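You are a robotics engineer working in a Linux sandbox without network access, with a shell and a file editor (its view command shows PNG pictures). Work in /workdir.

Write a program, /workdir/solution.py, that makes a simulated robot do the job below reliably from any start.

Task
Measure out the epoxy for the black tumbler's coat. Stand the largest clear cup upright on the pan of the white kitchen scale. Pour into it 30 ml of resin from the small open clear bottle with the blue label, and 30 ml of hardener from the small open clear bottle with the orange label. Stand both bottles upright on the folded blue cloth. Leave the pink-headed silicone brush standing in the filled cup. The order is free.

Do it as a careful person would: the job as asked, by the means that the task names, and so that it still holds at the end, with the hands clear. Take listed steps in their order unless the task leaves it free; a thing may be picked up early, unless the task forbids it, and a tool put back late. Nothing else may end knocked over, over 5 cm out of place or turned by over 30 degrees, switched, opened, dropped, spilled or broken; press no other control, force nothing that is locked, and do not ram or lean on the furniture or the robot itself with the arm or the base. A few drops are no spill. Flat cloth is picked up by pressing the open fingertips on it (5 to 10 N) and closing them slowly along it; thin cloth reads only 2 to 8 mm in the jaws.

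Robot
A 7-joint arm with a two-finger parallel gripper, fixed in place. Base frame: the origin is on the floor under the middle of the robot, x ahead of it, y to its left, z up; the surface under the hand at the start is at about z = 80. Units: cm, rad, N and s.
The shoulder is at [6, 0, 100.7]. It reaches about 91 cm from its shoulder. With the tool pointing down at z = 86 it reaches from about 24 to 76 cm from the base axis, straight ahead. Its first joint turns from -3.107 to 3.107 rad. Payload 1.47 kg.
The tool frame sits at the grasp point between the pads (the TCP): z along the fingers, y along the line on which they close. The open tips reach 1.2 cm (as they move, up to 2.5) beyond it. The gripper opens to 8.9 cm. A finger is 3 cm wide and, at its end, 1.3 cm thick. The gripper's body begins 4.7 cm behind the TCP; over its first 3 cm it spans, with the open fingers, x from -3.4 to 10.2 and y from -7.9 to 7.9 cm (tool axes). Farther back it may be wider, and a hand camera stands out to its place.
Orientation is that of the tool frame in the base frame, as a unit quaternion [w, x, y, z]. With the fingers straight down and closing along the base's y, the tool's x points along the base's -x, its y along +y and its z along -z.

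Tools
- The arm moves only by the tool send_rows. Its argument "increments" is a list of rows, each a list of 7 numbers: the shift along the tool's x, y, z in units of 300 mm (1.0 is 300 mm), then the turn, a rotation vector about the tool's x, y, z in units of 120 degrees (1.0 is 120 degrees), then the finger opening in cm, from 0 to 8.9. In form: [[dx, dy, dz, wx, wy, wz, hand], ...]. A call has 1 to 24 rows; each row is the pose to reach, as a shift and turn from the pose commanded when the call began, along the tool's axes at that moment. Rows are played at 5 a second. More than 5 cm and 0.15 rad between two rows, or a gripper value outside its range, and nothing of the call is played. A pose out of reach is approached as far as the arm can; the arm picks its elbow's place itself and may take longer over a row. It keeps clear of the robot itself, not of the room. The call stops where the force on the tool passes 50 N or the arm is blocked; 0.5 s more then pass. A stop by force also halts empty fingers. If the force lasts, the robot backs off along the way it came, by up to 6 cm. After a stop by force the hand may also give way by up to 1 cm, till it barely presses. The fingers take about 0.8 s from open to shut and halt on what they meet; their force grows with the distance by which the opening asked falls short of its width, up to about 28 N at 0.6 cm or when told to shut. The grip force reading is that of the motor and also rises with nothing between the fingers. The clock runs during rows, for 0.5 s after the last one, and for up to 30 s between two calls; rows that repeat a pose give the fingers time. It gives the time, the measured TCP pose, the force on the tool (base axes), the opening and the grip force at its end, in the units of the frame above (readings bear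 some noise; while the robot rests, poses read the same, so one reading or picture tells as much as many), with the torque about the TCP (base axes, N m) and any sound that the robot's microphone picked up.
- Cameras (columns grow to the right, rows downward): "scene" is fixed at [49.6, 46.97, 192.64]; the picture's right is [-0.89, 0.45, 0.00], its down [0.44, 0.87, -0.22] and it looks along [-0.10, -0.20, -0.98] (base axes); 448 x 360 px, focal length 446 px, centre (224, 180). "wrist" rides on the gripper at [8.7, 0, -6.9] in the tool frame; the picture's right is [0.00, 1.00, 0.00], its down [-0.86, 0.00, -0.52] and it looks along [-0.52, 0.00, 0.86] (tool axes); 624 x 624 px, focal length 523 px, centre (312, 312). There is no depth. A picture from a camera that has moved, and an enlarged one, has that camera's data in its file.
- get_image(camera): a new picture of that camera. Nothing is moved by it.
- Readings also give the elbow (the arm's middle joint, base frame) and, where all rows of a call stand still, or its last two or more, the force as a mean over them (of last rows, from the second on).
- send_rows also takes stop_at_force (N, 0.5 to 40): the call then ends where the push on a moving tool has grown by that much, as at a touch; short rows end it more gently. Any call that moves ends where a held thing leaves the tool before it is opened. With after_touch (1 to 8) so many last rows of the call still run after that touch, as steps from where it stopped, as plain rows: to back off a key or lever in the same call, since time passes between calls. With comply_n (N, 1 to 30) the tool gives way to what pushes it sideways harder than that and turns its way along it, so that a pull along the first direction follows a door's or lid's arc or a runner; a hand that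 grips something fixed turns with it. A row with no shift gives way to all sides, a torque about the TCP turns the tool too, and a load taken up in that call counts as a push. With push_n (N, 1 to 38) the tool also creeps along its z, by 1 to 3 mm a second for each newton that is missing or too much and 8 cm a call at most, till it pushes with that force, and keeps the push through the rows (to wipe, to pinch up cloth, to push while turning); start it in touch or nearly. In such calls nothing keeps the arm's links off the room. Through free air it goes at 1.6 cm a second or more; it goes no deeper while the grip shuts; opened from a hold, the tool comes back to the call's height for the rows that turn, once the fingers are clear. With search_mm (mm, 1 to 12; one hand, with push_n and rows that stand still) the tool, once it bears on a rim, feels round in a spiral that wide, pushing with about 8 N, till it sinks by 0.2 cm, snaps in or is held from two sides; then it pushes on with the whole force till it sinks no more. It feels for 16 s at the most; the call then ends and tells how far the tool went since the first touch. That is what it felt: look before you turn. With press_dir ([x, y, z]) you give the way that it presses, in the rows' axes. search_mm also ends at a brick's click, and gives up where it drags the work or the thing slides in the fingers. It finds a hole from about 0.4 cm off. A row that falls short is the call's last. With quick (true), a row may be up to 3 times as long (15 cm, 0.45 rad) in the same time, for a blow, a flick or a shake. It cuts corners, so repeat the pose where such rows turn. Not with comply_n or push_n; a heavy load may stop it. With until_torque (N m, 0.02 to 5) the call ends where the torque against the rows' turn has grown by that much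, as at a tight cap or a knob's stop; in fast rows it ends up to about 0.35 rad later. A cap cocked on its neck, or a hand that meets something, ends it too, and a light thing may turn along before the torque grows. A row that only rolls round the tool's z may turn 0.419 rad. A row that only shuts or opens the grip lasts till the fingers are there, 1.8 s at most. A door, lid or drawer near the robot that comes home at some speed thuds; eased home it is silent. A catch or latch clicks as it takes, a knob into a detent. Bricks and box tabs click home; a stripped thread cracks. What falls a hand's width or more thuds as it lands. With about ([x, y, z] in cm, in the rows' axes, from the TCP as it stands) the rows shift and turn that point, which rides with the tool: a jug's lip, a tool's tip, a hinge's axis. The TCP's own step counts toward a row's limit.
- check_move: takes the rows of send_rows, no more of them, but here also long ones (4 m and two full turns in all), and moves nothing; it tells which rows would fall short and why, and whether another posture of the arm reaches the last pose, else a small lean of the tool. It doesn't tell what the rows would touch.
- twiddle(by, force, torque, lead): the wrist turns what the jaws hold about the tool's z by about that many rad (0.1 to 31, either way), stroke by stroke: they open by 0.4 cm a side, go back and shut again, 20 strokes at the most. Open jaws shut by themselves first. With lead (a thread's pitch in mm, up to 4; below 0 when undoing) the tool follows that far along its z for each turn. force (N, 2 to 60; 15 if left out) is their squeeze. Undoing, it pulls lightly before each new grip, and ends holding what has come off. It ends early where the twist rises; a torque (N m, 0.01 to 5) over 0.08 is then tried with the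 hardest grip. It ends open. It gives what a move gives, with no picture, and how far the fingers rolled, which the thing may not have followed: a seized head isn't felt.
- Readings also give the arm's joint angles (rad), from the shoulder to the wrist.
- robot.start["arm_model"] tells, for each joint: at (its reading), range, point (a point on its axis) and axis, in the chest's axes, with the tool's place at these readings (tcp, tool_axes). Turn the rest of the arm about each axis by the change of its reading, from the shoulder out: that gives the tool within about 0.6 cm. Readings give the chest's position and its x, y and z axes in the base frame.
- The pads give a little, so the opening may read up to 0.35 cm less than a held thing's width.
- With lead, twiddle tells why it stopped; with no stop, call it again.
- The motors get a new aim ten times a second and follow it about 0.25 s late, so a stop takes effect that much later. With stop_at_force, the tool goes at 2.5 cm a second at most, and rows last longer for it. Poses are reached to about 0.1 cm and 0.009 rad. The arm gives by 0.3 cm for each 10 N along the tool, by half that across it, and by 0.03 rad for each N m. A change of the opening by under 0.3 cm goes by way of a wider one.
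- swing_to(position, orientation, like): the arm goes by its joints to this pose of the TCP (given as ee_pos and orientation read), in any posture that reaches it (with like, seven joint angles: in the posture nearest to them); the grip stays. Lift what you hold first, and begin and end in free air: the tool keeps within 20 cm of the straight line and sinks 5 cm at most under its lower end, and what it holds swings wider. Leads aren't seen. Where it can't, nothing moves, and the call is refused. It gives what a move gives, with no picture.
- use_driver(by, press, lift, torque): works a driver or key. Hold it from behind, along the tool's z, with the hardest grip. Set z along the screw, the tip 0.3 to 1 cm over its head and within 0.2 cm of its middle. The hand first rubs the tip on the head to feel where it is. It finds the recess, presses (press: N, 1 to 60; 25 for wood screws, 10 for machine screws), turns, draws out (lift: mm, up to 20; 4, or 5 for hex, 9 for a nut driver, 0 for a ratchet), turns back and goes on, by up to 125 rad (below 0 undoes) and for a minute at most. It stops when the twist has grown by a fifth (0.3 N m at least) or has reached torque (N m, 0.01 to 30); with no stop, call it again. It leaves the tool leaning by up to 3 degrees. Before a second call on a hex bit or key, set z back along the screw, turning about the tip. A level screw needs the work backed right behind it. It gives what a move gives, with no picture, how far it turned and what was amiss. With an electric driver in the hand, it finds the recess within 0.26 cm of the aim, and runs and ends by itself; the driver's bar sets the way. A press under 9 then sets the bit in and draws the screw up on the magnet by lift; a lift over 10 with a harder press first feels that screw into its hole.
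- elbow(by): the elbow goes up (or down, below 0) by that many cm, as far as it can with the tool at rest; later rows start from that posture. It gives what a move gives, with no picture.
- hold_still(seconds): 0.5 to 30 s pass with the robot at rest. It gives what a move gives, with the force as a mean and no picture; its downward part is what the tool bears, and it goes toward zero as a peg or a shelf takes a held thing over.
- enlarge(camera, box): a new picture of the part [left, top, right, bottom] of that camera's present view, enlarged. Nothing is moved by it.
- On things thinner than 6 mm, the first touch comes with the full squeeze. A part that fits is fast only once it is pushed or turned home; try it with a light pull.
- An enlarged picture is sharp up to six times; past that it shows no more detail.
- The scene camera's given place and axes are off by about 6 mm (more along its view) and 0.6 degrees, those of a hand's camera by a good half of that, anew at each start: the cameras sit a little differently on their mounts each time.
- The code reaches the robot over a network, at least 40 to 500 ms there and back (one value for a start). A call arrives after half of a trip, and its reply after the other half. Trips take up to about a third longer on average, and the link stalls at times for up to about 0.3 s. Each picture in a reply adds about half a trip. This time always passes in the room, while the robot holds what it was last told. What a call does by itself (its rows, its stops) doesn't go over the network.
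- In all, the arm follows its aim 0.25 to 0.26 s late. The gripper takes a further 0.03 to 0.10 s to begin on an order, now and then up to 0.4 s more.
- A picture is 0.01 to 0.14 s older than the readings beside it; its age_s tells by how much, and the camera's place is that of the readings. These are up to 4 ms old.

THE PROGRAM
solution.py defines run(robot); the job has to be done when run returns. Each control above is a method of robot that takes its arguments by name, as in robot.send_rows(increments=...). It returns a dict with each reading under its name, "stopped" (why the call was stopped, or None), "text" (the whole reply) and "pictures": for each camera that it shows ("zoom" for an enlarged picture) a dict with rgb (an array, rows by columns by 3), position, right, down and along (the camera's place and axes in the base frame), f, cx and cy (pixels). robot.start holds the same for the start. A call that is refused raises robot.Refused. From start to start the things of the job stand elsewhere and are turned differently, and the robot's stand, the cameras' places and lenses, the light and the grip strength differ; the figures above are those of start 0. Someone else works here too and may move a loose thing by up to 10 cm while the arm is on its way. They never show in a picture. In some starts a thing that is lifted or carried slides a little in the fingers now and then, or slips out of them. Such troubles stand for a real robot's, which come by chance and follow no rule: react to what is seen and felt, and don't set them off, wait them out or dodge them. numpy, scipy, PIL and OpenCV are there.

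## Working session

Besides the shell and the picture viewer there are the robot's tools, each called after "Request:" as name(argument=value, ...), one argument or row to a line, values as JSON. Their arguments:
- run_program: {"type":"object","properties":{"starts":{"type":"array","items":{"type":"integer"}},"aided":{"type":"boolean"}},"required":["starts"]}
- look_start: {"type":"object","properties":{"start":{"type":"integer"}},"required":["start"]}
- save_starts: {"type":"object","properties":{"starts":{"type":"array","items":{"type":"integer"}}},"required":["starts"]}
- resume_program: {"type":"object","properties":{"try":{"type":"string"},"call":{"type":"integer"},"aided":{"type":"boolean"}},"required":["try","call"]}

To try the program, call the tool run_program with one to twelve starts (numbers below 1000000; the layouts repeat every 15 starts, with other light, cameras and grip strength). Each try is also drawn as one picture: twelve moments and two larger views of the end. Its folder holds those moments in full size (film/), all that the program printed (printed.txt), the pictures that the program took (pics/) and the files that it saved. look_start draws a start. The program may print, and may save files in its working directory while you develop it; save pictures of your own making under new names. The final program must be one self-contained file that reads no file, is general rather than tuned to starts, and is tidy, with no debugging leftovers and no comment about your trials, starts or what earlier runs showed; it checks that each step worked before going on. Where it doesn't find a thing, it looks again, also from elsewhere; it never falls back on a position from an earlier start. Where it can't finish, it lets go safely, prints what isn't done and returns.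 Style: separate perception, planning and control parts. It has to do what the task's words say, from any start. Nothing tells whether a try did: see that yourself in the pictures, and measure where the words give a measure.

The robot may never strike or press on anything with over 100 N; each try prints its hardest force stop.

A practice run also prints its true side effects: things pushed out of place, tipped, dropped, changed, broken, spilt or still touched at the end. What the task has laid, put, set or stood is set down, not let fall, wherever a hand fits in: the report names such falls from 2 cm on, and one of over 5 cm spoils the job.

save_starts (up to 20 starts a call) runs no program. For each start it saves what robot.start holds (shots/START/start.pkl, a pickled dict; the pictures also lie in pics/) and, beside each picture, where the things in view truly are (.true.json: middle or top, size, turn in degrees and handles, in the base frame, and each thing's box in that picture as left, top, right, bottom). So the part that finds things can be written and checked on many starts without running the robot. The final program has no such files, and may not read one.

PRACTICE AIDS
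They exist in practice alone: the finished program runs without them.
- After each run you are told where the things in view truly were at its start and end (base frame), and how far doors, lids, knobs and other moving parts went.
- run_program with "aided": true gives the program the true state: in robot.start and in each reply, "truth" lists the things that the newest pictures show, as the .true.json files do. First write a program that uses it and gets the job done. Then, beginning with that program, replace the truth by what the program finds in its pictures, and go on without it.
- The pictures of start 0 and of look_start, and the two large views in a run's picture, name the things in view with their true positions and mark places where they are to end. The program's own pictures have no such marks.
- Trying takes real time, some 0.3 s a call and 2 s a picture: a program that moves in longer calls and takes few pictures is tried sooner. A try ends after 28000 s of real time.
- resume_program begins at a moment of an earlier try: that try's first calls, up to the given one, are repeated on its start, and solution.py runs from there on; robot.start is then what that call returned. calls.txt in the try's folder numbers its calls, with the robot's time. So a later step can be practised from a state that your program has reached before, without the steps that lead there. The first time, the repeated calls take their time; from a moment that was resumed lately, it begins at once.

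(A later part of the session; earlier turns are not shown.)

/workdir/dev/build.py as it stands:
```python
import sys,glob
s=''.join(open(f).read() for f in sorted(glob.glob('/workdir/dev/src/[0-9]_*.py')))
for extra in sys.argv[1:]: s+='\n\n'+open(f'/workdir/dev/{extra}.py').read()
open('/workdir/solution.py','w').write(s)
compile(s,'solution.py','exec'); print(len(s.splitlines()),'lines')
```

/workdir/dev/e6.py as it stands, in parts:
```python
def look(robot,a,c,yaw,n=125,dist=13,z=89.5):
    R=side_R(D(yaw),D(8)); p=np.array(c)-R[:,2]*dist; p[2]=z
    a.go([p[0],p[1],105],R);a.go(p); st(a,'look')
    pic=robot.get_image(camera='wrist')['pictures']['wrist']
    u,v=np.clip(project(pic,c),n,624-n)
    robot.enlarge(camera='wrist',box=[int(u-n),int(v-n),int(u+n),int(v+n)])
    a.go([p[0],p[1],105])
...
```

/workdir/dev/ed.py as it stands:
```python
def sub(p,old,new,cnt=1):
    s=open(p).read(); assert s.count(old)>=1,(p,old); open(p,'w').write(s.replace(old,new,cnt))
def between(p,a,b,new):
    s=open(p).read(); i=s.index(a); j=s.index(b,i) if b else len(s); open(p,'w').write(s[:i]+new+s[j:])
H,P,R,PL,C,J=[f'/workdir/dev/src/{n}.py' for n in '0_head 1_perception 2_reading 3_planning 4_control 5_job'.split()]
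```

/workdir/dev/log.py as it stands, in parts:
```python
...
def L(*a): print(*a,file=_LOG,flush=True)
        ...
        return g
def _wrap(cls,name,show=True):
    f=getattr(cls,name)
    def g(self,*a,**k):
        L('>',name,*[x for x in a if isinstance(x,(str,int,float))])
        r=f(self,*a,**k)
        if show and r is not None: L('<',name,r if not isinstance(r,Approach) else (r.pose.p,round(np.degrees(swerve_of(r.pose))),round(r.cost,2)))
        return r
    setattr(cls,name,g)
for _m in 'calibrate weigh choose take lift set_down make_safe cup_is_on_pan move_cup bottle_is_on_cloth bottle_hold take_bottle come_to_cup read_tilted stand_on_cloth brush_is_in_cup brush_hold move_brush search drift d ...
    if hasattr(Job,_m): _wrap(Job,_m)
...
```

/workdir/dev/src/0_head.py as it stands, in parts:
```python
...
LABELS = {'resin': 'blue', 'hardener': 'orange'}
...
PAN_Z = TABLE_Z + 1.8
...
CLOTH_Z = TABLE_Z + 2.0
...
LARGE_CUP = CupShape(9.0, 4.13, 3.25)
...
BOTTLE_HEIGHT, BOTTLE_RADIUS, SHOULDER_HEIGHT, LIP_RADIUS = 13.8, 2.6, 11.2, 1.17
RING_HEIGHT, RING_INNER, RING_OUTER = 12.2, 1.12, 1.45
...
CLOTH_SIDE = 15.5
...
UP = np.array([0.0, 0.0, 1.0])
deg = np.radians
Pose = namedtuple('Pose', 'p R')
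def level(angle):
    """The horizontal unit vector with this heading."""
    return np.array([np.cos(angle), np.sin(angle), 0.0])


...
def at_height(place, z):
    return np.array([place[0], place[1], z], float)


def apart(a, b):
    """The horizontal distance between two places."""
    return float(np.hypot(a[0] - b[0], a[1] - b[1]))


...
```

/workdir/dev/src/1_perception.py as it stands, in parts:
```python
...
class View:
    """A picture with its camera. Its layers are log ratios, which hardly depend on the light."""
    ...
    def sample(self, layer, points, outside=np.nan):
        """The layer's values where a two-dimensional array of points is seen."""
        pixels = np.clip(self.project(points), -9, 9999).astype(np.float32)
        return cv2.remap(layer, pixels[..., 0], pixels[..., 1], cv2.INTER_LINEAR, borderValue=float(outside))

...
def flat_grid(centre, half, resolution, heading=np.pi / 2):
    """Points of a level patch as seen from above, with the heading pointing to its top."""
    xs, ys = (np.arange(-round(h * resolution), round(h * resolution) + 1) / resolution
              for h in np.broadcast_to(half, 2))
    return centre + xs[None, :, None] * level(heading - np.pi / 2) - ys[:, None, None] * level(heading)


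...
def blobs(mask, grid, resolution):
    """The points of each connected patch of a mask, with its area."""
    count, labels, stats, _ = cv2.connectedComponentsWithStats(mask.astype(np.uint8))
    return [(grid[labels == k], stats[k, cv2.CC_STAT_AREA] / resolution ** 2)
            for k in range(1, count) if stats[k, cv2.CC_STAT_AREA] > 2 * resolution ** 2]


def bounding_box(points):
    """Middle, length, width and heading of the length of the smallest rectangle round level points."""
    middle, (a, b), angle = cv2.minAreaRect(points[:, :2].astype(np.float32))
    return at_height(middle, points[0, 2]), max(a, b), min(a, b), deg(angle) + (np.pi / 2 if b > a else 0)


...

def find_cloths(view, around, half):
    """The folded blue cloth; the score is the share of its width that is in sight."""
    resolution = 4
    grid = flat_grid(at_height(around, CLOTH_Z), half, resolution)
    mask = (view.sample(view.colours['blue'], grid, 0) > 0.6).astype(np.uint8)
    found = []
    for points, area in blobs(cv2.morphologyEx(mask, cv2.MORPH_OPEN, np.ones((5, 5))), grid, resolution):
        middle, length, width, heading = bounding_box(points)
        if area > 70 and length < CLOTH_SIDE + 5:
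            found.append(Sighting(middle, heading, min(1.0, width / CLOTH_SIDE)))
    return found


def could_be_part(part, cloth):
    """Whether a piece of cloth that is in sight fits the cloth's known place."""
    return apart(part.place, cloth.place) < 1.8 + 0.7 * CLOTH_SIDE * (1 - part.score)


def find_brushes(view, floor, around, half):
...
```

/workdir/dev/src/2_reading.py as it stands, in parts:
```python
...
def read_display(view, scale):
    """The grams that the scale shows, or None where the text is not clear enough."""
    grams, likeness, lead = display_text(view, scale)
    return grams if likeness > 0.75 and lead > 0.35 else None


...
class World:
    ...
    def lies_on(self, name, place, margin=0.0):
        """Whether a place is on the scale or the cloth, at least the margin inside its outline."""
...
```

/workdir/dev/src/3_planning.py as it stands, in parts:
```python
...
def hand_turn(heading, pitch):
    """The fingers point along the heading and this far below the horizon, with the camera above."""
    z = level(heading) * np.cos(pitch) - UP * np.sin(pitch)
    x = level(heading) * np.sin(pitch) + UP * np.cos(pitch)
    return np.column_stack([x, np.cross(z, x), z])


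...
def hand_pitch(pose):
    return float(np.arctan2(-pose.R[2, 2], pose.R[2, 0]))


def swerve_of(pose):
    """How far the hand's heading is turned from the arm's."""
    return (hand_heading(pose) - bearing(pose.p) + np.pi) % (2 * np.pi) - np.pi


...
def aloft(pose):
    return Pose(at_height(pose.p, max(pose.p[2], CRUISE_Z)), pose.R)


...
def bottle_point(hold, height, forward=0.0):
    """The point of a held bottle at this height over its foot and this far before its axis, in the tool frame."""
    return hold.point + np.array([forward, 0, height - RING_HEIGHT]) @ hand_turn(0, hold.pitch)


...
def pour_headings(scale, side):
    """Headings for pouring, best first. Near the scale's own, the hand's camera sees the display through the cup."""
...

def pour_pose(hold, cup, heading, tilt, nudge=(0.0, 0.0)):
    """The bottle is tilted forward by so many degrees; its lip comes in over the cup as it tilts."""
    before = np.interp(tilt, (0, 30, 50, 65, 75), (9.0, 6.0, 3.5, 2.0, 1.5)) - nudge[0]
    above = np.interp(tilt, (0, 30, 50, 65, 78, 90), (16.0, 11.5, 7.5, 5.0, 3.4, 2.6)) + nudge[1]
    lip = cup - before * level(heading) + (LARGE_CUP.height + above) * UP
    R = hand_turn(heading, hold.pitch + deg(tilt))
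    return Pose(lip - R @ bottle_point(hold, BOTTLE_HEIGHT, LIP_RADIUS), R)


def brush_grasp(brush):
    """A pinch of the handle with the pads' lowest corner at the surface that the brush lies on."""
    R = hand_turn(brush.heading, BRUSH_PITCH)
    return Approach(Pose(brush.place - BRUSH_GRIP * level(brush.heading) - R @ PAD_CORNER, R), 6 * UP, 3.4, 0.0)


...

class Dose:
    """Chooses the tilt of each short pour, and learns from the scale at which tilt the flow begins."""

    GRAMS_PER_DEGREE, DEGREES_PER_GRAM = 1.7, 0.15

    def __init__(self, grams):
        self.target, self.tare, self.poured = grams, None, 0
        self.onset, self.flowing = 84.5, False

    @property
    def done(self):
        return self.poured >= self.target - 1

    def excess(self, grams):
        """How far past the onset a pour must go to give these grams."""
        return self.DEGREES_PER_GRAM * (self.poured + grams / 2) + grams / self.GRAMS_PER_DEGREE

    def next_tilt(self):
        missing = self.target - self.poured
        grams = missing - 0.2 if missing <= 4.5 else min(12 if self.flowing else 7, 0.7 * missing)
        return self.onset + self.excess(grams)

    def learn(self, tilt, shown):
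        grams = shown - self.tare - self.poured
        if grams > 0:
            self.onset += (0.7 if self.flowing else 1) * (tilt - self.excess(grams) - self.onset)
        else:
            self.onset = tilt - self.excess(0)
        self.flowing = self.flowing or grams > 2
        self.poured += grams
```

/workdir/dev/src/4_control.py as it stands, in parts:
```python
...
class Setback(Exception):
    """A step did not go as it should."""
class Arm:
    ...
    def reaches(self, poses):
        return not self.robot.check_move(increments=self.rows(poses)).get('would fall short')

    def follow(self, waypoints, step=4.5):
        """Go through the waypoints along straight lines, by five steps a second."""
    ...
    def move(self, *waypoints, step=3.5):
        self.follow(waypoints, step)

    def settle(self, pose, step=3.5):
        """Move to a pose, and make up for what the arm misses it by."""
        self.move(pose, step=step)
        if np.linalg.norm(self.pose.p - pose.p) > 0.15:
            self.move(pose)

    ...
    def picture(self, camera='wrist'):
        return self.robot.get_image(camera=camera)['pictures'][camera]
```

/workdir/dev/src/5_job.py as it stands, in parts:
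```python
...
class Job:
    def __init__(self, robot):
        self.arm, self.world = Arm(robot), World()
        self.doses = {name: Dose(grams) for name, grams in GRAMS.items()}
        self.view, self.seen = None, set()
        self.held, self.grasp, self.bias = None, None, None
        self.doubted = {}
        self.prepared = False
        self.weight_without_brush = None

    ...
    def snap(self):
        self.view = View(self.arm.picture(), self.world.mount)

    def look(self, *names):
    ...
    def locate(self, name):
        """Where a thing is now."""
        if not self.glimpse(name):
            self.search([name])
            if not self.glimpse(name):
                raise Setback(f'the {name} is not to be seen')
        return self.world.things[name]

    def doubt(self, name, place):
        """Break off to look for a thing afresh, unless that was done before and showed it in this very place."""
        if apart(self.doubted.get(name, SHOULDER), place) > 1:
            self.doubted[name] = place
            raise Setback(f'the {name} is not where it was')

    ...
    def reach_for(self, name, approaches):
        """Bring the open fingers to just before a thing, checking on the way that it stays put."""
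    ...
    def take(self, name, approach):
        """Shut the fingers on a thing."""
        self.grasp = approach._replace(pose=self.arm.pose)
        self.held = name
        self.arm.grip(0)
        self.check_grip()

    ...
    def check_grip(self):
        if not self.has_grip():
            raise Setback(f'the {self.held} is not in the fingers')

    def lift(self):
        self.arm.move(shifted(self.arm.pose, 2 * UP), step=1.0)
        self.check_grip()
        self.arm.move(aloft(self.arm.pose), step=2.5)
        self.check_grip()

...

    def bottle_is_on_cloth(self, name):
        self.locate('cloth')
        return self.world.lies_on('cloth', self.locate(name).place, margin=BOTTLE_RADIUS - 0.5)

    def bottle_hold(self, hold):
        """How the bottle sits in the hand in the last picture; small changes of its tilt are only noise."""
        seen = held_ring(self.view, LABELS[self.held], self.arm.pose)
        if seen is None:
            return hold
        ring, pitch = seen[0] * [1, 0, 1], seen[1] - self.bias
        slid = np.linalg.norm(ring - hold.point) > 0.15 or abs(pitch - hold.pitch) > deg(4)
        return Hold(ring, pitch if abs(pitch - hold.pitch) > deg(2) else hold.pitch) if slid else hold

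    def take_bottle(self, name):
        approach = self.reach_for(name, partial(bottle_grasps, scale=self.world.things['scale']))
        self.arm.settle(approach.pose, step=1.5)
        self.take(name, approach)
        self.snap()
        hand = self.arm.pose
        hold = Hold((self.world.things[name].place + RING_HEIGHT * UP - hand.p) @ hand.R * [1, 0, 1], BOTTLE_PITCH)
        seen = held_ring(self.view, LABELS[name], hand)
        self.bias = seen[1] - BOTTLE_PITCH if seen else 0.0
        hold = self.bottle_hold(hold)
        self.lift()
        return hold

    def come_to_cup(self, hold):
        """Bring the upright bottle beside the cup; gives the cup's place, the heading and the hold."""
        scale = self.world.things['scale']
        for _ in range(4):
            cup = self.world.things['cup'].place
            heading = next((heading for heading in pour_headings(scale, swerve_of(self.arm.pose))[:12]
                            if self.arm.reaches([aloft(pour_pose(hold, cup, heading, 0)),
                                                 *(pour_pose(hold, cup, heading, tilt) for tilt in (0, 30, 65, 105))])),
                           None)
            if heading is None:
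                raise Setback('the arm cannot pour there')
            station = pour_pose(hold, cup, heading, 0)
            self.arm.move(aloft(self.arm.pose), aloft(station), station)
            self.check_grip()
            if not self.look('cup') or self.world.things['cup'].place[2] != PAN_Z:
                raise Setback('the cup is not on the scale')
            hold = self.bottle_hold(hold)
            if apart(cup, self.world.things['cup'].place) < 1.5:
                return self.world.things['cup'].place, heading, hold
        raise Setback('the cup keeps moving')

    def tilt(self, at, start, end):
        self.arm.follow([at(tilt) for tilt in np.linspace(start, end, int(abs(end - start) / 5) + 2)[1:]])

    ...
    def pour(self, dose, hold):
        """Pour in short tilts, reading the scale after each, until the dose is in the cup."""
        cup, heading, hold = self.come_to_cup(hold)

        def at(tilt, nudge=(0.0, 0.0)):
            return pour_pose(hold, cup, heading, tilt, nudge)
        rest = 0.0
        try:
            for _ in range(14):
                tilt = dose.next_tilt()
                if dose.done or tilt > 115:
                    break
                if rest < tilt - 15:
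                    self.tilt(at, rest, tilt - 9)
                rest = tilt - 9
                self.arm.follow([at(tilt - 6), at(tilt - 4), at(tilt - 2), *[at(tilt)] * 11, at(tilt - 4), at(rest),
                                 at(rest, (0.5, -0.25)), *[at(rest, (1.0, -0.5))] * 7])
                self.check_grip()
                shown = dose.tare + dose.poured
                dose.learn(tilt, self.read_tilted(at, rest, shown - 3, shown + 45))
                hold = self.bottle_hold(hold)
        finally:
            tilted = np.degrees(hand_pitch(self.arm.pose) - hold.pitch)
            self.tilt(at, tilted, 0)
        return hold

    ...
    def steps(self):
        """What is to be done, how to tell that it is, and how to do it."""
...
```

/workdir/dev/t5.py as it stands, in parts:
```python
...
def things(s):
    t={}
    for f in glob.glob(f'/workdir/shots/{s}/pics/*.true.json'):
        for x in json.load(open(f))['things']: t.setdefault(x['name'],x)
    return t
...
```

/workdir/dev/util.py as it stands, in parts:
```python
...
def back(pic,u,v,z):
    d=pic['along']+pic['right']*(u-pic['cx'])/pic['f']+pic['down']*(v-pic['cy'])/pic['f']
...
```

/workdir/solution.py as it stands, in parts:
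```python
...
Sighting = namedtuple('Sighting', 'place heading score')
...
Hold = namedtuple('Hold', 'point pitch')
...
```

```bash
cd /workdir; python3 - <<'E'
import sys; sys.path.insert(0,'dev')
from ed import *
between(P,'def find_cloths','def could_be_part','''def find_cloths(view, around, half):
    """The folded blue cloth, which things before it may cut in pieces; the score is the share of its width in sight."""
    resolution = 4
    grid = flat_grid(at_height(around, CLOTH_Z), half, resolution)
    mask = (view.sample(view.colours['blue'], grid, 0) > 0.6).astype(np.uint8)
    pieces = blobs(cv2.morphologyEx(mask, cv2.MORPH_OPEN, np.ones((5, 5))), grid, resolution)
    largest, area = max(pieces, key=lambda piece: piece[1], default=(None, 0))
    if area < 45:
        return []
    near = [points for points, area in pieces if area > 8 and apart(points.mean(0), largest.mean(0)) < 13]
    for points in (np.vstack(near), largest):
        middle, length, width, heading = bounding_box(points)
        if length < CLOTH_SIDE + 3:
            return [Sighting(middle, heading, min(1.0, width / CLOTH_SIDE))]
    return []


''')
between(PL,'class Dose:',None,'''class Dose:
    """Chooses the tilt, in degrees, of each short pour, and learns from the scale at which tilt the flow begins."""

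    FLOW, DEGREES_PER_GRAM = 0.75, 0.15

    def __init__(self, grams):
        self.target, self.tare, self.poured = grams, None, 0
        self.onset, self.flowing = 84.0, False

    @property
    def missing(self):
        return self.target - self.poured

    @property
    def done(self):
        return self.missing < 0.7

    def excess(self, grams):
        """How far past the onset a pour must go to give these grams: the level sinks, and the lip acts as a weir."""
        return self.DEGREES_PER_GRAM * (self.poured + grams / 2) + (grams / self.FLOW) ** (2 / 3)

    def next_tilt(self):
        grams = self.missing if self.missing <= 3.5 else min(12 if self.flowing else 7, 0.65 * self.missing)
        return self.onset + self.excess(grams)

    def learn(self, tilt, shown):
        """A pour that gave little may have stalled, so the tilt only ever goes up by small steps."""
        grams = shown - self.tare - self.poured
        error = tilt - self.excess(max(grams, 0.3)) - self.onset
        self.onset += min(error * (0.7 if self.flowing else 1), 2.0 if self.missing > 12 else 0.9)
        self.flowing = self.flowing or grams > 2
        self.poured += grams

    def distrust(self, degrees):
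        """The bottle's tilt may be this much more than it is taken to be."""
        self.onset -= degrees
        self.flowing = False
''')
between(J,'    def bottle_is_on_cloth','    def come_to_cup','''    def bottle_is_on_cloth(self, name):
        return self.world.lies_on('cloth', self.locate(name).place, margin=BOTTLE_RADIUS - 1)

    def bottle_hold(self, hold):
        """How the bottle sits in the hand, after any slide that the last picture shows."""
        seen = held_bottle(self.view, LABELS[self.held], self.arm.pose)
        if seen is None or np.linalg.norm(seen.point - hold.point) < 0.15 and abs(seen.pitch - hold.pitch) < deg(3.5):
            return hold
        self.doses[self.held].distrust(1.0 + max(0.0, np.degrees(seen.pitch - hold.pitch)))
        return seen

    def take_bottle(self, name):
        approach = self.reach_for(name, partial(bottle_grasps, scale=self.world.things['scale']))
        self.arm.settle(approach.pose, step=1.5)
        self.take(name, approach)
        self.snap()
        hand = self.arm.pose
        seen = held_bottle(self.view, LABELS[name], hand)
        ring = seen.point if seen else (self.world.things[name].place + RING_HEIGHT * UP - hand.p) @ hand.R * [1, 0, 1]
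        self.lift()
        return Hold(ring, hand_pitch(hand))

''')
sub(J,"""            hold = self.bottle_hold(hold)
            if apart(cup,""","""            if not held_bottle(self.view, LABELS[self.held], self.arm.pose):
                self.doubt(self.held, cup)
            hold = self.bottle_hold(hold)
            if apart(cup,""")
sub(J,"for _ in range(14):","for _ in range(20):")
sub(J,"""                if rest < tilt - 15:
                    self.tilt(at, rest, tilt - 9)
""","""                if abs(tilt - 9 - rest) > 3.5:
                    self.tilt(at, rest, tilt - 9)
""")
sub('dev/log.py',"def _wrap(","""_hb=held_bottle
def held_bottle(v,c,h):
    r=_hb(v,c,h); L('    ring',r and (r.point,round(np.degrees(r.pitch),1))); return r
def _wrap(""")
sub('dev/log.py',"bottle_hold take_bottle","take_bottle")
E
sed -n '/def tilt/,/def stand_on/p' dev/src/5_job.py; python3 dev/build.py log
```

```text
    def tilt(self, at, start, end):
        self.arm.follow([at(tilt) for tilt in np.linspace(start, end, int(abs(end - start) / 5) + 2)[1:]])

    def read_tilted(self, at, rest, least, most):
        """Read the scale while the bottle rests just short of pouring, or else from farther back."""
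        scale = self.world.things['scale']
        for tilt in (rest, rest - 4, 58, 48, 30):
            if tilt != rest:
                self.tilt(at, rest, tilt)
            self.snap()
            grams = read_display(self.view, scale)
            if tilt != rest:
                self.tilt(at, tilt, rest)
            if grams is not None and least <= grams <= most:
                return grams
        raise Setback('the scale cannot be read')

    def pour(self, dose, hold):
        """Pour in short tilts, reading the scale after each, until the dose is in the cup."""
        cup, heading, hold = self.come_to_cup(hold)

        def at(tilt, nudge=(0.0, 0.0)):
            return pour_pose(hold, cup, heading, tilt, nudge)
        rest = 0.0
        try:
            for _ in range(20):
                tilt = dose.next_tilt()
                if dose.done or tilt > 115:
                    break
                if abs(tilt - 9 - rest) > 3.5:
                    self.tilt(at, rest, tilt - 9)
                rest = tilt - 9
                self.arm.follow([at(tilt - 6), at(tilt - 4), at(tilt - 2), *[at(tilt)] * 11, at(tilt - 4), at(rest),
                                 at(rest, (0.5, -0.25)), *[at(rest, (1.0, -0.5))] * 7])
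                self.check_grip()
                shown = dose.tare + dose.poured
                dose.learn(tilt, self.read_tilted(at, rest, shown - 3, shown + 45))
                hold = self.bottle_hold(hold)
        finally:
            tilted = np.degrees(hand_pitch(self.arm.pose) - hold.pitch)
            self.tilt(at, tilted, 0)
        return hold

    def stand_on_cloth(self, hold):
1380 lines
```

```bash
cd /workdir; python3 - <<'E'
import sys; sys.path.insert(0,'dev')
from ed import *
between(PL,'def pour_pose(','def brush_grasp','''class Spout(namedtuple('Spout', 'hold cup heading')):
    """Poses of the hand that tilt a held bottle forward over the cup. Tilts are in degrees."""

    REST = 9

    def pose(self, tilt, closer=0.0):
        """The lip comes in over the cup as the bottle tilts."""
        before = np.interp(tilt, (0, 30, 50, 65, 75), (9.0, 6.0, 3.5, 2.0, 1.5)) - closer
        above = np.interp(tilt, (0, 30, 50, 65, 78, 90), (16.0, 11.5, 7.5, 5.0, 3.4, 2.6)) - closer / 2
        lip = self.cup - before * level(self.heading) + (LARGE_CUP.height + above) * UP
        R = hand_turn(self.heading, self.hold.pitch + deg(tilt))
        return Pose(lip - R @ bottle_point(self.hold, BOTTLE_HEIGHT, LIP_RADIUS), R)

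    def tilt_of(self, hand):
        return np.degrees(hand_pitch(hand) - self.hold.pitch)

    def path(self, hand, tilt):
        start = self.tilt_of(hand)
        return [self.pose(each) for each in np.linspace(start, tilt, int(abs(tilt - start) / 5) + 2)[1:]]

    def pulse(self, tilt):
        """One short pour, which ends at rest where the camera sees the display through the cup's wall."""
        rest = tilt - self.REST
        return ([self.pose(tilt - less) for less in (6, 4, 2, *[0] * 11, 4)]
                + [self.pose(rest, closer) for closer in (0, 0.5, *[1.0] * 7)])


''')
sub(J,"""        self.view = View(self.arm.picture(), self.world.mount)
""","""        self.view, self.viewed_from = View(self.arm.picture(), self.world.mount), self.arm.pose
""")
sub(J,"self.view, self.seen = None, set()","self.view, self.viewed_from, self.seen = None, None, set()")
sub(J,"seen = held_bottle(self.view, LABELS[self.held], self.arm.pose)\n        if seen is None or","seen = held_bottle(self.view, LABELS[self.held], self.viewed_from)\n        if seen is None or")
between(J,'    def come_to_cup','    def stand_on_cloth','''    def choose_spout(self, hold):
        for heading in pour_headings(self.world.things['scale'], swerve_of(self.arm.pose))[:12]:
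            spout = Spout(hold, self.world.things['cup'].place, heading)
            if self.arm.reaches([aloft(spout.pose(0)), *map(spout.pose, (0, 30, 65, 105))]):
                return spout
        raise Setback('the arm cannot pour there')

    def come_to_cup(self, hold):
        """Bring the upright bottle beside the cup, and check both once more."""
        for _ in range(4):
            spout = self.choose_spout(hold)
            self.arm.move(aloft(self.arm.pose), aloft(spout.pose(0)), spout.pose(0))
            self.check_grip()
            if not self.look('cup') or self.world.things['cup'].place[2] != PAN_Z:
                raise Setback('the cup is not on the scale')
            if not held_bottle(self.view, LABELS[self.held], self.viewed_from):
                self.doubt(self.held, spout.cup)
            hold, cup = self.bottle_hold(hold), self.world.things['cup'].place
            if apart(cup, spout.cup) < 1.5:
                return Spout(hold, cup, spout.heading)
        raise Setback('the cup keeps moving')

    def read_tilted(self, spout, before):
        """Read the scale while the bottle rests just short of pouring, or else from farther back."""
        rest = spout.tilt_of(self.arm.pose)
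        for tilt in (rest, rest - 5, 58, 48, 38, 25):
            if tilt < rest:
                self.arm.follow(spout.path(self.arm.pose, tilt))
            self.snap()
            shown = read_display(self.view, self.world.things['scale'])
            if shown is not None and before - 3 <= shown <= before + 60:
                return shown
        raise Setback('the scale cannot be read')

    def pour(self, dose, hold):
        """Pour in short tilts, reading the scale after each, until the dose is in the cup."""
        spout = self.come_to_cup(hold)
        try:
            self.arm.follow(spout.path(self.arm.pose, 66))
            self.snap()
            for _ in range(20):
                spout = spout._replace(hold=self.bottle_hold(spout.hold))
                tilt = dose.next_tilt()
                if dose.done or tilt > 115:
                    break
                if abs(tilt - spout.REST - spout.tilt_of(self.arm.pose)) > 3.5:
                    self.arm.follow(spout.path(self.arm.pose, tilt - spout.REST))
                self.arm.follow(spout.pulse(tilt))
                self.check_grip()
                dose.learn(tilt, self.read_tilted(spout, dose.tare + dose.poured))
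        finally:
            self.arm.follow(spout.path(self.arm.pose, 0))
        return spout.hold

''')
E
python3 dev/build.py log
```

```text
1386 lines
```

Request:
run_program(
  starts=[40,47,48,49,50,52,53,54],
  aided=true,
)

```text
start 40: the program ran to its end; ended at 401 s after 251 calls; force stops 0; side effects: none; picture: runs/019_start40/film.png
truly, at the start (base frame, cm): large mixing cup middle [64.3, 22.5, 84.5], turned 78.0 degrees; kitchen scale pan top [43.0, 35.9, 81.8], turned -45.0 degrees; fast resin bottle middle [34.0, 47.9, 86.9], turned -18.0 degrees; folded cleaning cloth middle [17.5, 56.2, 81.0], turned 145.0 degrees; fast hardener bottle middle [53.6, 11.5, 86.9], turned 131.0 degrees; silicone brush middle [60.6, 2.7, 80.5], turned -45.0 degrees; big cup top [64.3, 22.5, 80.4], turned 78.0 degrees; kitchen scale middle [41.7, 34.6, 80.9], turned -45.0 degrees; kitchen scale tare button middle [39.5, 24.7, 81.9], slid to -0.0 (shut 0.0, open 0.2)
truly, at the end (base frame, cm): large mixing cup middle [43.0, 35.8, 86.3], turned 119.0 degrees; kitchen scale pan top [43.0, 35.9, 81.8], turned -45.0 degrees; fast resin bottle middle [12.6, 55.3, 88.9], turned 12.0 degrees; folded cleaning cloth middle [17.5, 56.2, 81.0], turned 145.0 degrees; fast hardener bottle middle [18.3, 51.4, 88.9], turned -156.0 degrees; silicone brush middle [42.0, 33.9, 89.0], turned -29.0 degrees; big cup top [43.0, 35.8, 82.2], turned 119.0 degrees; kitchen scale tare button middle [39.5, 24.7, 81.9], slid to -0.0 (shut 0.0, open 0.2); kitchen scale middle [41.7, 34.6, 80.9], turned -45.0 degrees; mixing cup middle [38.5, 62.6, 83.3], turned -49.0 degrees; cup turner middle [64.8, 55.4, 86.9], turned -45.0 degrees; turner arm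 middle [71.1, 49.1, 89.6], turned 135.0 degrees; mixing cup middle [33.2, 69.3, 83.3], turned -63.0 degrees
truly, parts that move: kitchen scale tare button slides from 0 (shut) to 2 (open) mm: -0 at the start, -0 to -0 on the way, -0 at the end; drive socket turns from 0 (shut) to 360 (open) degrees: 0 at the start, 0 to 0 on the way, 0 at the end; turner switch turns from -12 (shut) to 12 (open) degrees: -12 at the start, -12 to -12 on the way, -12 at the end
Setback: stopped in row 7: the held thing left the tool; the commanded pose is now the measured one
Poured: 32 g of resin, 31 g of hardener
Done.

start 47: the program ran to its end; ended at 350 s after 224 calls; force stops 0; side effects: none; picture: runs/019_start47/film.png
truly, at the start (base frame, cm): large mixing cup middle [59.6, 10.4, 84.5], turned -139.0 degrees; kitchen scale pan top [46.5, 32.4, 81.8], turned -45.0 degrees; fast resin bottle middle [36.5, 48.2, 86.9], turned 18.0 degrees; folded cleaning cloth middle [16.6, 55.1, 81.0], turned 65.0 degrees; fast hardener bottle middle [51.8, 16.2, 86.9], turned 154.0 degrees; silicone brush middle [64.1, -0.8, 80.5], turned -45.0 degrees; big cup top [59.6, 10.4, 80.4], turned -139.0 degrees; kitchen scale middle [45.3, 31.1, 80.9], turned -45.0 degrees; kitchen scale tare button middle [43.1, 21.1, 81.9], slid to -0.0 (shut 0.0, open 0.2)
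truly, at the end (base frame, cm): large mixing cup middle [46.9, 32.3, 86.3], turned -116.0 degrees; kitchen scale pan top [46.5, 32.4, 81.8], turned -45.0 degrees; fast resin bottle middle [13.1, 56.5, 88.9], turned 45.0 degrees; folded cleaning cloth middle [16.6, 55.1, 81.0], turned 65.0 degrees; fast hardener bottle middle [18.1, 50.8, 88.9], turned -153.0 degrees; silicone brush middle [45.7, 30.5, 89.0], turned -44.0 degrees; big cup top [46.9, 32.3, 82.2], turned -116.0 degrees; kitchen scale middle [45.3, 31.1, 80.9], turned -45.0 degrees; kitchen scale tare button middle [43.1, 21.1, 81.9], slid to -0.0 (shut 0.0, open 0.2); mixing cup middle [42.1, 59.0, 83.3], turned -49.0 degrees; cup turner middle [68.3, 51.8, 86.9], turned -45.0 degrees; mixing cup middle [36.8, 65.8, 83.3], turned -63.0 degrees
truly, parts that move: kitchen scale tare button slides from 0 (shut) to 2 (open) mm: -0 at the start, -0 to -0 on the way, -0 at the end; turner switch turns from -12 (shut) to 12 (open) degrees: -12 at the start, -12 to -12 on the way, -12 at the end; drive socket turns from 0 (shut) to 360 (open) degrees: 0 at the start, 0 to 0 on the way, 0 at the end
Poured: 34 g of resin, 30 g of hardener
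Done.

start 48: the program ran to its end; ended at 1917 s after 885 calls; force stops 0; side effects: hardener bottle tipped; spreader on the floor; resin bottle was dropped, not set down; spreader was dropped, not set down; picture: runs/019_start48/film.png
truly, at the start (base frame, cm): large mixing cup middle [55.4, 24.0, 84.5], turned -67.0 degrees; kitchen scale pan top [46.5, 39.5, 81.8], turned -45.0 degrees; fast resin bottle middle [39.1, 52.4, 86.9], turned 12.0 degrees; folded cleaning cloth middle [18.9, 59.1, 81.0], turned -170.0 degrees; fast hardener bottle middle [60.3, 11.8, 86.9], turned 82.0 degrees; silicone brush middle [64.1, 6.2, 80.5], turned -45.0 degrees; big cup top [55.4, 24.0, 80.4], turned -67.0 degrees
truly, at the end (base frame, cm): large mixing cup middle [46.2, 39.4, 86.3], turned -55.0 degrees; kitchen scale pan top [46.5, 39.5, 81.8], turned -45.0 degrees; fast resin bottle middle [16.4, 62.3, 88.9], turned 62.0 degrees; folded cleaning cloth middle [18.9, 59.1, 81.0], turned -170.0 degrees; fast hardener bottle middle [27.4, 42.4, 82.6], turned -170.0 degrees; big cup top [46.2, 39.4, 82.2], turned -55.0 degrees; kitchen scale tare button middle [43.1, 28.2, 81.9], slid to -0.0 (shut 0.0, open 0.2); kitchen scale middle [45.2, 38.2, 80.9], turned -45.0 degrees; mixing cup middle [42.0, 66.1, 83.3], turned -48.0 degrees
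truly, parts that move: turner switch turns from -12 (shut) to 12 (open) degrees: -12 at the start, -12 to -12 on the way, -12 at the end; kitchen scale tare button slides from 0 (shut) to 2 (open) mm: -0 at the start, -0 to -0 on the way, -0 at the end; drive socket turns from 0 (shut) to 360 (open) degrees: 0 at the start, 0 to 0 on the way, 0 at the end
Setback: stopped in row 7: the held thing left the tool; the commanded pose is now the measured one
Setback: the hardener is not to be seen
Setback: the hardener is not to be seen
Setback: the hardener is not to be seen
Setback: the hardener is not to be seen
Setback: the hardener is not to be seen
Setback: the hardener is not to be seen
Setback: the brush is not in the fingers
Setback: the brush is not to be seen
Setback: the brush is not to be seen
Setback: the brush is not to be seen
Setback: the brush is not to be seen
Setback: the brush is not to be seen
Setback: the hardener is not to be seen
Poured: 31 g of resin, 31 g of hardener
Not done: pour the hardener and stand its bottle on the cloth; stand the brush in the cup

start 49: the program ran to its end; ended at 1184 s after 565 calls; force stops 0; side effects: none; picture: runs/019_start49/film.png
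truly, at the start (base frame, cm): large mixing cup middle [80.3, 16.7, 84.5], turned 25.0 degrees; kitchen scale pan top [46.5, 39.5, 81.8], turned -45.0 degrees; fast resin bottle middle [30.5, 47.9, 86.9], turned 94.0 degrees; folded cleaning cloth middle [18.1, 61.5, 81.0], turned 142.0 degrees; fast hardener bottle middle [58.6, 25.8, 86.9], turned -71.0 degrees; silicone brush middle [64.1, 6.2, 80.5], turned -45.0 degrees; big cup top [80.3, 16.7, 80.4], turned 25.0 degrees
truly, at the end (base frame, cm): large mixing cup middle [46.9, 39.5, 86.3], turned 57.0 degrees; kitchen scale pan top [46.5, 39.5, 81.8], turned -45.0 degrees; fast resin bottle middle [13.5, 61.1, 88.9], turned 114.0 degrees; folded cleaning cloth middle [18.1, 61.5, 81.0], turned 142.0 degrees; fast hardener bottle middle [18.7, 56.4, 88.9], turned -8.0 degrees; silicone brush middle [45.7, 37.7, 89.0], turned -38.0 degrees; big cup top [46.9, 39.5, 82.2], turned 57.0 degrees; kitchen scale tare button middle [43.1, 28.2, 81.9], slid to -0.0 (shut 0.0, open 0.2); kitchen scale middle [45.2, 38.2, 80.9], turned -45.0 degrees; turner switch middle [59.8, 67.4, 94.1], turned to -12.0 degrees (shut -12.0, open 12.0); mixing cup middle [42.0, 66.1, 83.3], turned -48.0 degrees; drive socket middle [63.4, 63.9, 89.6], turned to 0.0 degrees (shut 0.0, open 360.0); cup turner middle [68.3, 58.9, 86.9], turned -45.0 degrees; turner arm middle [74.6, 52.7, 89.6], turned 135.0 degrees; mixing cup middle [36.7, 72.8, 83.3], turned -63.0 degrees
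truly, parts that move: turner switch turns from -12 (shut) to 12 (open) degrees: -12 at the start, -12 to -12 on the way, -12 at the end; kitchen scale tare button slides from 0 (shut) to 2 (open) mm: -0 at the start, -0 to -0 on the way, -0 at the end; drive socket turns from 0 (shut) to 360 (open) degrees: 0 at the start, 0 to 0 on the way, 0 at the end
Poured: 31 g of resin, 30 g of hardener
Done.

start 50: the program ran to its end; ended at 1174 s after 611 calls; force stops 0; side effects: hardener bottle tipped; picture: runs/019_start50/film.png
truly, at the start (base frame, cm): large mixing cup middle [73.8, -5.3, 84.5], turned 6.0 degrees; kitchen scale pan top [43.0, 28.9, 81.8], turned -45.0 degrees; fast resin bottle middle [27.3, 39.3, 86.9], turned -116.0 degrees; folded cleaning cloth middle [14.0, 50.8, 81.0], turned 45.0 degrees; fast hardener bottle middle [55.2, 8.4, 86.9], turned 54.0 degrees; silicone brush middle [60.6, -4.4, 80.5], turned -45.0 degrees; big cup top [73.8, -5.3, 80.4], turned 6.0 degrees; kitchen scale tare button middle [39.5, 17.6, 81.9], slid to -0.0 (shut 0.0, open 0.2); kitchen scale middle [41.7, 27.6, 80.9], turned -45.0 degrees
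truly, at the end (base frame, cm): large mixing cup middle [43.4, 28.8, 86.3], turned 44.0 degrees; kitchen scale pan top [43.0, 28.9, 81.8], turned -45.0 degrees; fast resin bottle middle [11.6, 53.3, 88.9], turned -101.0 degrees; folded cleaning cloth middle [14.0, 50.8, 81.0], turned 45.0 degrees; fast hardener bottle middle [28.2, 40.2, 82.6], turned 45.0 degrees; silicone brush middle [41.7, 27.2, 89.2], turned -43.0 degrees; big cup top [43.4, 28.8, 82.2], turned 44.0 degrees; kitchen scale middle [41.7, 27.6, 80.9], turned -45.0 degrees; kitchen scale tare button middle [39.5, 17.6, 81.9], slid to -0.0 (shut 0.0, open 0.2); mixing cup middle [38.5, 55.5, 83.3], turned -48.0 degrees; turner switch middle [56.2, 56.8, 94.1], turned to -12.0 degrees (shut -12.0, open 12.0); drive socket middle [59.9, 53.3, 89.6], turned to 0.0 degrees (shut 0.0, open 360.0); cup turner middle [64.7, 48.3, 86.9], turned -45.0 degrees; turner arm middle [71.0, 42.1, 89.6], turned 135.0 degrees; mixing cup middle [33.2, 62.2, 83.3], turned -63.0 degrees
truly, parts that move: kitchen scale tare button slides from 0 (shut) to 2 (open) mm: -0 at the start, -0 to -0 on the way, -0 at the end; turner switch turns from -12 (shut) to 12 (open) degrees: -12 at the start, -12 to -12 on the way, -12 at the end; drive socket turns from 0 (shut) to 360 (open) degrees: 0 at the start, 0 to 0 on the way, 0 at the end
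Setback: the hardener is not to be seen
Setback: the hardener is not to be seen
Setback: the hardener is not to be seen
Setback: the hardener is not to be seen
Setback: the hardener is not to be seen
Setback: the hardener is not to be seen
Setback: the brush has been moved
Setback: the hardener is not to be seen
Poured: 32 g of resin, 30 g of hardener
Not done: pour the hardener and stand its bottle on the cloth

start 52: the program ran to its end; ended at 905 s after 460 calls; force stops 0; side effects: none; picture: runs/019_start52/film.png
truly, at the start (base frame, cm): large mixing cup middle [60.1, 21.8, 84.5], turned 99.0 degrees; kitchen scale pan top [43.0, 35.9, 81.8], turned -45.0 degrees; fast resin bottle middle [21.8, 42.8, 86.9], turned -21.0 degrees; folded cleaning cloth middle [16.2, 58.7, 81.0], turned -45.0 degrees; fast hardener bottle middle [70.7, 10.9, 86.9], turned -28.0 degrees; silicone brush middle [60.6, 2.7, 80.5], turned -45.0 degrees; big cup top [60.1, 21.8, 80.4], turned 99.0 degrees; kitchen scale tare button middle [39.5, 24.7, 81.9], slid to -0.0 (shut 0.0, open 0.2); kitchen scale middle [41.7, 34.7, 80.9], turned -45.0 degrees
truly, at the end (base frame, cm): large mixing cup middle [42.8, 36.6, 86.3], turned 129.0 degrees; kitchen scale pan top [43.0, 35.9, 81.8], turned -45.0 degrees; fast resin bottle middle [23.1, 43.3, 86.9], turned -27.0 degrees; folded cleaning cloth middle [16.2, 58.7, 81.0], turned -45.0 degrees; fast hardener bottle middle [15.9, 63.6, 88.9], turned 61.0 degrees; silicone brush middle [41.6, 34.9, 89.0], turned -38.0 degrees; big cup top [42.8, 36.6, 82.2], turned 129.0 degrees; kitchen scale middle [41.7, 34.7, 80.9], turned -45.0 degrees; kitchen scale tare button middle [39.5, 24.7, 81.9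], slid to -0.0 (shut 0.0, open 0.2); mixing cup middle [38.5, 62.6, 83.3], turned -48.0 degrees; turner switch middle [56.2, 63.9, 94.1], turned to -12.0 degrees (shut -12.0, open 12.0); drive socket middle [59.9, 60.4, 89.6], turned to 0.0 degrees (shut 0.0, open 360.0); cup turner middle [64.7, 55.4, 86.9], turned -45.0 degrees; turner arm middle [71.0, 49.2, 89.6], turned 135.0 degrees; mixing cup middle [33.2, 69.3, 83.3], turned -63.0 degrees
truly, parts that move: kitchen scale tare button slides from 0 (shut) to 2 (open) mm: -0 at the start, -0 to -0 on the way, -0 at the end; turner switch turns from -12 (shut) to 12 (open) degrees: -12 at the start, -12 to -12 on the way, -12 at the end; drive socket turns from 0 (shut) to 360 (open) degrees: 0 at the start, 0 to 0 on the way, 0 at the end
Setback: the scale cannot be read
Setback: the scale cannot be read
Setback: the scale cannot be read
Setback: the scale cannot be read
Setback: the scale cannot be read
Setback: the scale cannot be read
Poured: 10 g of resin, 30 g of hardener
Not done: pour the resin and stand its bottle on the cloth

start 53: the program ran to its end; ended at 328 s after 203 calls; force stops 0; side effects: none; picture: runs/019_start53/film.png
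truly, at the start (base frame, cm): large mixing cup middle [75.8, 17.7, 84.5], turned 151.0 degrees; kitchen scale pan top [46.5, 39.5, 81.8], turned -45.0 degrees; fast resin bottle middle [40.6, 54.8, 86.9], turned 115.0 degrees; folded cleaning cloth middle [20.6, 59.3, 81.0], turned 115.0 degrees; fast hardener bottle middle [48.8, 20.0, 86.9], turned -36.0 degrees; silicone brush middle [64.1, 6.2, 80.5], turned -45.0 degrees; big cup top [75.8, 17.7, 80.4], turned 151.0 degrees
truly, at the end (base frame, cm): large mixing cup middle [46.6, 39.6, 86.3], turned 180.0 degrees; fast resin bottle middle [16.1, 61.0, 88.9], turned 137.0 degrees; folded cleaning cloth middle [20.6, 59.3, 81.0], turned 115.0 degrees; fast hardener bottle middle [25.1, 57.6, 88.9], turned 11.0 degrees; silicone brush middle [45.5, 37.8, 89.0], turned -38.0 degrees; big cup top [46.6, 39.6, 82.2], turned 180.0 degrees; kitchen scale tare button middle [43.1, 28.2, 81.9], slid to -0.0 (shut 0.0, open 0.2); kitchen scale middle [45.2, 38.2, 80.9], turned -45.0 degrees; mixing cup middle [42.0, 66.1, 83.3], turned -48.0 degrees; turner switch middle [59.8, 67.4, 94.1], turned to -12.0 degrees (shut -12.0, open 12.0); drive socket middle [63.4, 63.9, 89.6], turned to 0.0 degrees (shut 0.0, open 360.0); cup turner middle [68.3, 58.9, 86.9], turned -45.0 degrees; turner arm middle [74.6, 52.7, 89.6], turned 135.0 degrees; mixing cup middle [36.7, 72.8, 83.3], turned -63.0 degrees
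truly, parts that move: turner switch turns from -12 (shut) to 12 (open) degrees: -12 at the start, -12 to -12 on the way, -12 at the end; kitchen scale tare button slides from 0 (shut) to 2 (open) mm: -0 at the start, -0 to -0 on the way, -0 at the end; drive socket turns from 0 (shut) to 360 (open) degrees: 0 at the start, 0 to 0 on the way, 0 at the end
Poured: 31 g of resin, 30 g of hardener
Done.

start 54: the program ran to its end; ended at 395 s after 217 calls; force stops 0; side effects: none; picture: runs/019_start54/film.png
truly, at the start (base frame, cm): large mixing cup middle [72.1, 24.5, 84.5], turned 41.0 degrees; kitchen scale pan top [50.1, 35.9, 81.8], turned -45.0 degrees; fast resin bottle middle [37.6, 43.7, 86.9], turned -15.0 degrees; folded cleaning cloth middle [18.1, 56.4, 81.0], turned 48.0 degrees; fast hardener bottle middle [62.2, 27.4, 86.9], turned 57.0 degrees; silicone brush middle [67.7, 2.7, 80.5], turned -45.0 degrees; kitchen scale tare button middle [46.6, 24.7, 81.9], slid to -0.0 (shut 0.0, open 0.2)
truly, at the end (base frame, cm): large mixing cup middle [50.5, 36.0, 86.3], turned 40.0 degrees; kitchen scale pan top [50.1, 35.9, 81.8], turned -45.0 degrees; fast resin bottle middle [13.7, 56.4, 88.9], turned 14.0 degrees; folded cleaning cloth middle [18.1, 56.4, 81.0], turned 48.0 degrees; fast hardener bottle middle [18.7, 51.4, 88.9], turned 107.0 degrees; silicone brush middle [49.0, 34.4, 89.1], turned -44.0 degrees; big cup top [50.5, 36.0, 82.2], turned 40.0 degrees; kitchen scale middle [48.8, 34.6, 80.9], turned -45.0 degrees; kitchen scale tare button middle [46.6, 24.7, 81.9], slid to -0.0 (shut 0.0, open 0.2); mixing cup middle [45.6, 62.6, 83.3], turned -49.0 degrees; turner switch middle [63.3, 63.9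, 94.1], turned to -12.0 degrees (shut -12.0, open 12.0); drive socket middle [66.9, 60.3, 89.6], turned to 0.0 degrees (shut 0.0, open 360.0); cup turner middle [71.8, 55.4, 86.9], turned -45.0 degrees; turner arm middle [78.1, 49.1, 89.6], turned 135.0 degrees; mixing cup middle [40.3, 69.3, 83.3], turned -63.0 degrees
truly, parts that move: kitchen scale tare button slides from 0 (shut) to 2 (open) mm: -0 at the start, -0 to -0 on the way, -0 at the end; turner switch turns from -12 (shut) to 12 (open) degrees: -12 at the start, -12 to -12 on the way, -12 at the end; drive socket turns from 0 (shut) to 360 (open) degrees: 0 at the start, 0 to 0 on the way, 0 at the end
Poured: 31 g of resin, 32 g of hardener
Done.
```

```bash
cd /workdir; cat > dev/lg.sh <<'E'
#!/bin/bash
# lg.sh RUN FROMPATTERN N
grep -v -E "check " /workdir/runs/$1/log.txt | awk -v p="$2" '$0~p{f=1} f' | cut -c1-${4:-170} | sed -e 's/ q=\[[^]]*\]*//' -e 's/np.float64//g' -e 's/array//g' | head -$3
E
chmod +x dev/lg.sh; for s in 40 47 48 49 50 52 53 54; do echo "$s: $(grep -E "POUR" runs/019_start$s/log.txt | sed -e 's/POUR tilt=//; s/ shown=[0-9]*//; s/ poured=/>/; s/ onset=/ o/' | tr '\n' '|')"; done; grep -n -E "> stand_on_cloth|> take |> make_safe" runs/019_start48/log.txt | head -20 | tr '\n' ' '
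```

```text
40: 89.0>5 o85.0|93.0>17 o85.0|93.6>27 o84.8|91.3>30 o84.6|90.4>30 o85.1|90.9>32 o84.5|89.0>8 o83.5|92.0>19 o83.8|91.9>26 o84.0|90.6>29 o84.0|90.1>31 o83.8|
47: 89.0>5 o85.0|93.0>18 o84.7|93.1>25 o85.2|92.3>25 o86.1|93.2>34 o84.3|89.0>6 o84.5|61.3>11 o56.5|65.4>23 o56.5|63.8>27 o56.9|63.2>30 o56.6|
48: 89.0>4 o85.6|93.5>17 o85.3|93.8>27 o85.0|91.6>29 o85.3|91.7>31 o85.3|89.0>8 o83.5|92.0>20 o83.5|91.4>26 o83.8|90.5>29 o83.8|90.0>31 o83.6|
49: 89.0>5 o85.0|60.8>10 o56.1|61.6>10 o57.1|63.6>12 o59.1|64.9>12 o60.1|66.9>12 o62.1|68.9>12 o64.1|70.9>12 o66.1|72.9>12 o68.1|74.9>12 o70.1|76.9>12 o72.1|78.9>12 o74.1|80.9>12 o76.1|82.9>12 o78.1|84.9>12 o80.1|58.9>12 o54.1|60.9>12 o56.1|62.9>14 o58.1|65.2>17 o60.1|66.6>18 o61.1|68.8>18 o63.1|70.8>18 o65.1|72.8>18 o67.1|74.8>18 o69.1|76.8>18 o71.1|78.8>18 o73.1|80.8>18 o75.1|81.8>18 o76.1|83.8>18 o78.1|85.8>18 o80.1|87.8>18 o82.1|89.8>19 o84.1|91.9>21 o85.0|92.9>25 o85.9|93.0>28 o86.3|93.2>31 o86.3|89.0>8 o83.5|62.1>13 o57.0|62.9>13 o58.0|64.9>13 o60.0|66.9>13 o62.0|68.9>13 o64.0|70.9>13 o66.0|72.9>13 o68.0|74.9>13 o70.0|76.9>13 o72.0|78.9>13 o74.0|80.9>13 o76.0|82.9>13 o78.0|84.9>13 o80.0|86.9>14 o82.0|89.0>17 o84.0|92.4>24 o84.6|63.3>27 o57.0|62.4>27 o56.9|63.3>27 o57.8|64.2>27 o58.7|65.1>27 o59.6|66.0>27 o60.5|66.9>27 o61.4|67.8>27 o62.3|68.7>27 o63.2|69.6>27 o64.1|70.5>27 o65.0|71.4>27 o65.9|72.3>27 o66.8|73.2>27 o67.7|74.1>27 o68.6|75.0>27 o69.5|75.9>27 o70.4|76.8>27 o71.3|77.7>27 o72.2|78.6>27 o73.1|79.5>27 o74.0|80.4>27 o74.9|81.3>27 o75.8|82.2>27 o76.7|83.1>27 o77.6|84.0>27 o78.5|84.9>27 o79.4|85.8>27 o80.3|86.7>27 o81.2|87.6>27 o82.1|88.5>28 o83.0|89.7>30 o83.4|
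50: 89.0>5 o85.0|93.0>17 o85.0|93.6>25 o85.4|92.4>30 o85.0|90.8>30 o85.5|91.3>32 o84.9|89.0>0 o86.0|91.0>16 o82.1|90.6>17 o84.1|92.5>30 o82.8|
52: 89.0>5 o85.0|60.8>10 o56.2|61.6>10 o57.2|38.7>10 o34.2|40.7>10 o36.2|42.7>10 o38.2|44.7>10 o40.2|45.7>10 o41.2|45.5>10 o41.0|47.5>10 o43.0|49.5>10 o45.0|51.5>10 o47.0|53.5>10 o49.0|55.5>10 o51.0|35.1>10 o30.6|87.7>5 o83.8|59.3>8 o55.6|64.0>20 o55.6|63.5>27 o55.6|61.9>30 o55.3|
53: 89.0>4 o85.6|93.5>19 o84.7|92.9>25 o85.4|92.4>30 o84.9|90.7>31 o84.9|89.0>7 o84.0|92.3>20 o83.7|91.6>26 o84.0|90.7>30 o83.6|
54: 89.0>4 o85.6|93.5>18 o85.0|93.4>26 o85.2|92.0>30 o84.9|61.4>31 o55.6|89.0>9 o83.0|91.6>20 o83.3|91.2>26 o83.7|90.3>29 o83.7|89.8>32 o83.0|
1:> make_safe 45:> make_safe 46:> make_safe 77:> take cup 101:> make_safe 109:> make_safe 146:> take resin 155:> make_safe 194:> take resin 253:> stand_on_cloth 272:> make_safe 279:> make_safe 315:> take hardener 371:> stand_on_cloth 391:> make_safe 471:> make_safe 550:> make_safe 629:> make_safe 708:> make_safe 787:> make_safe 
```

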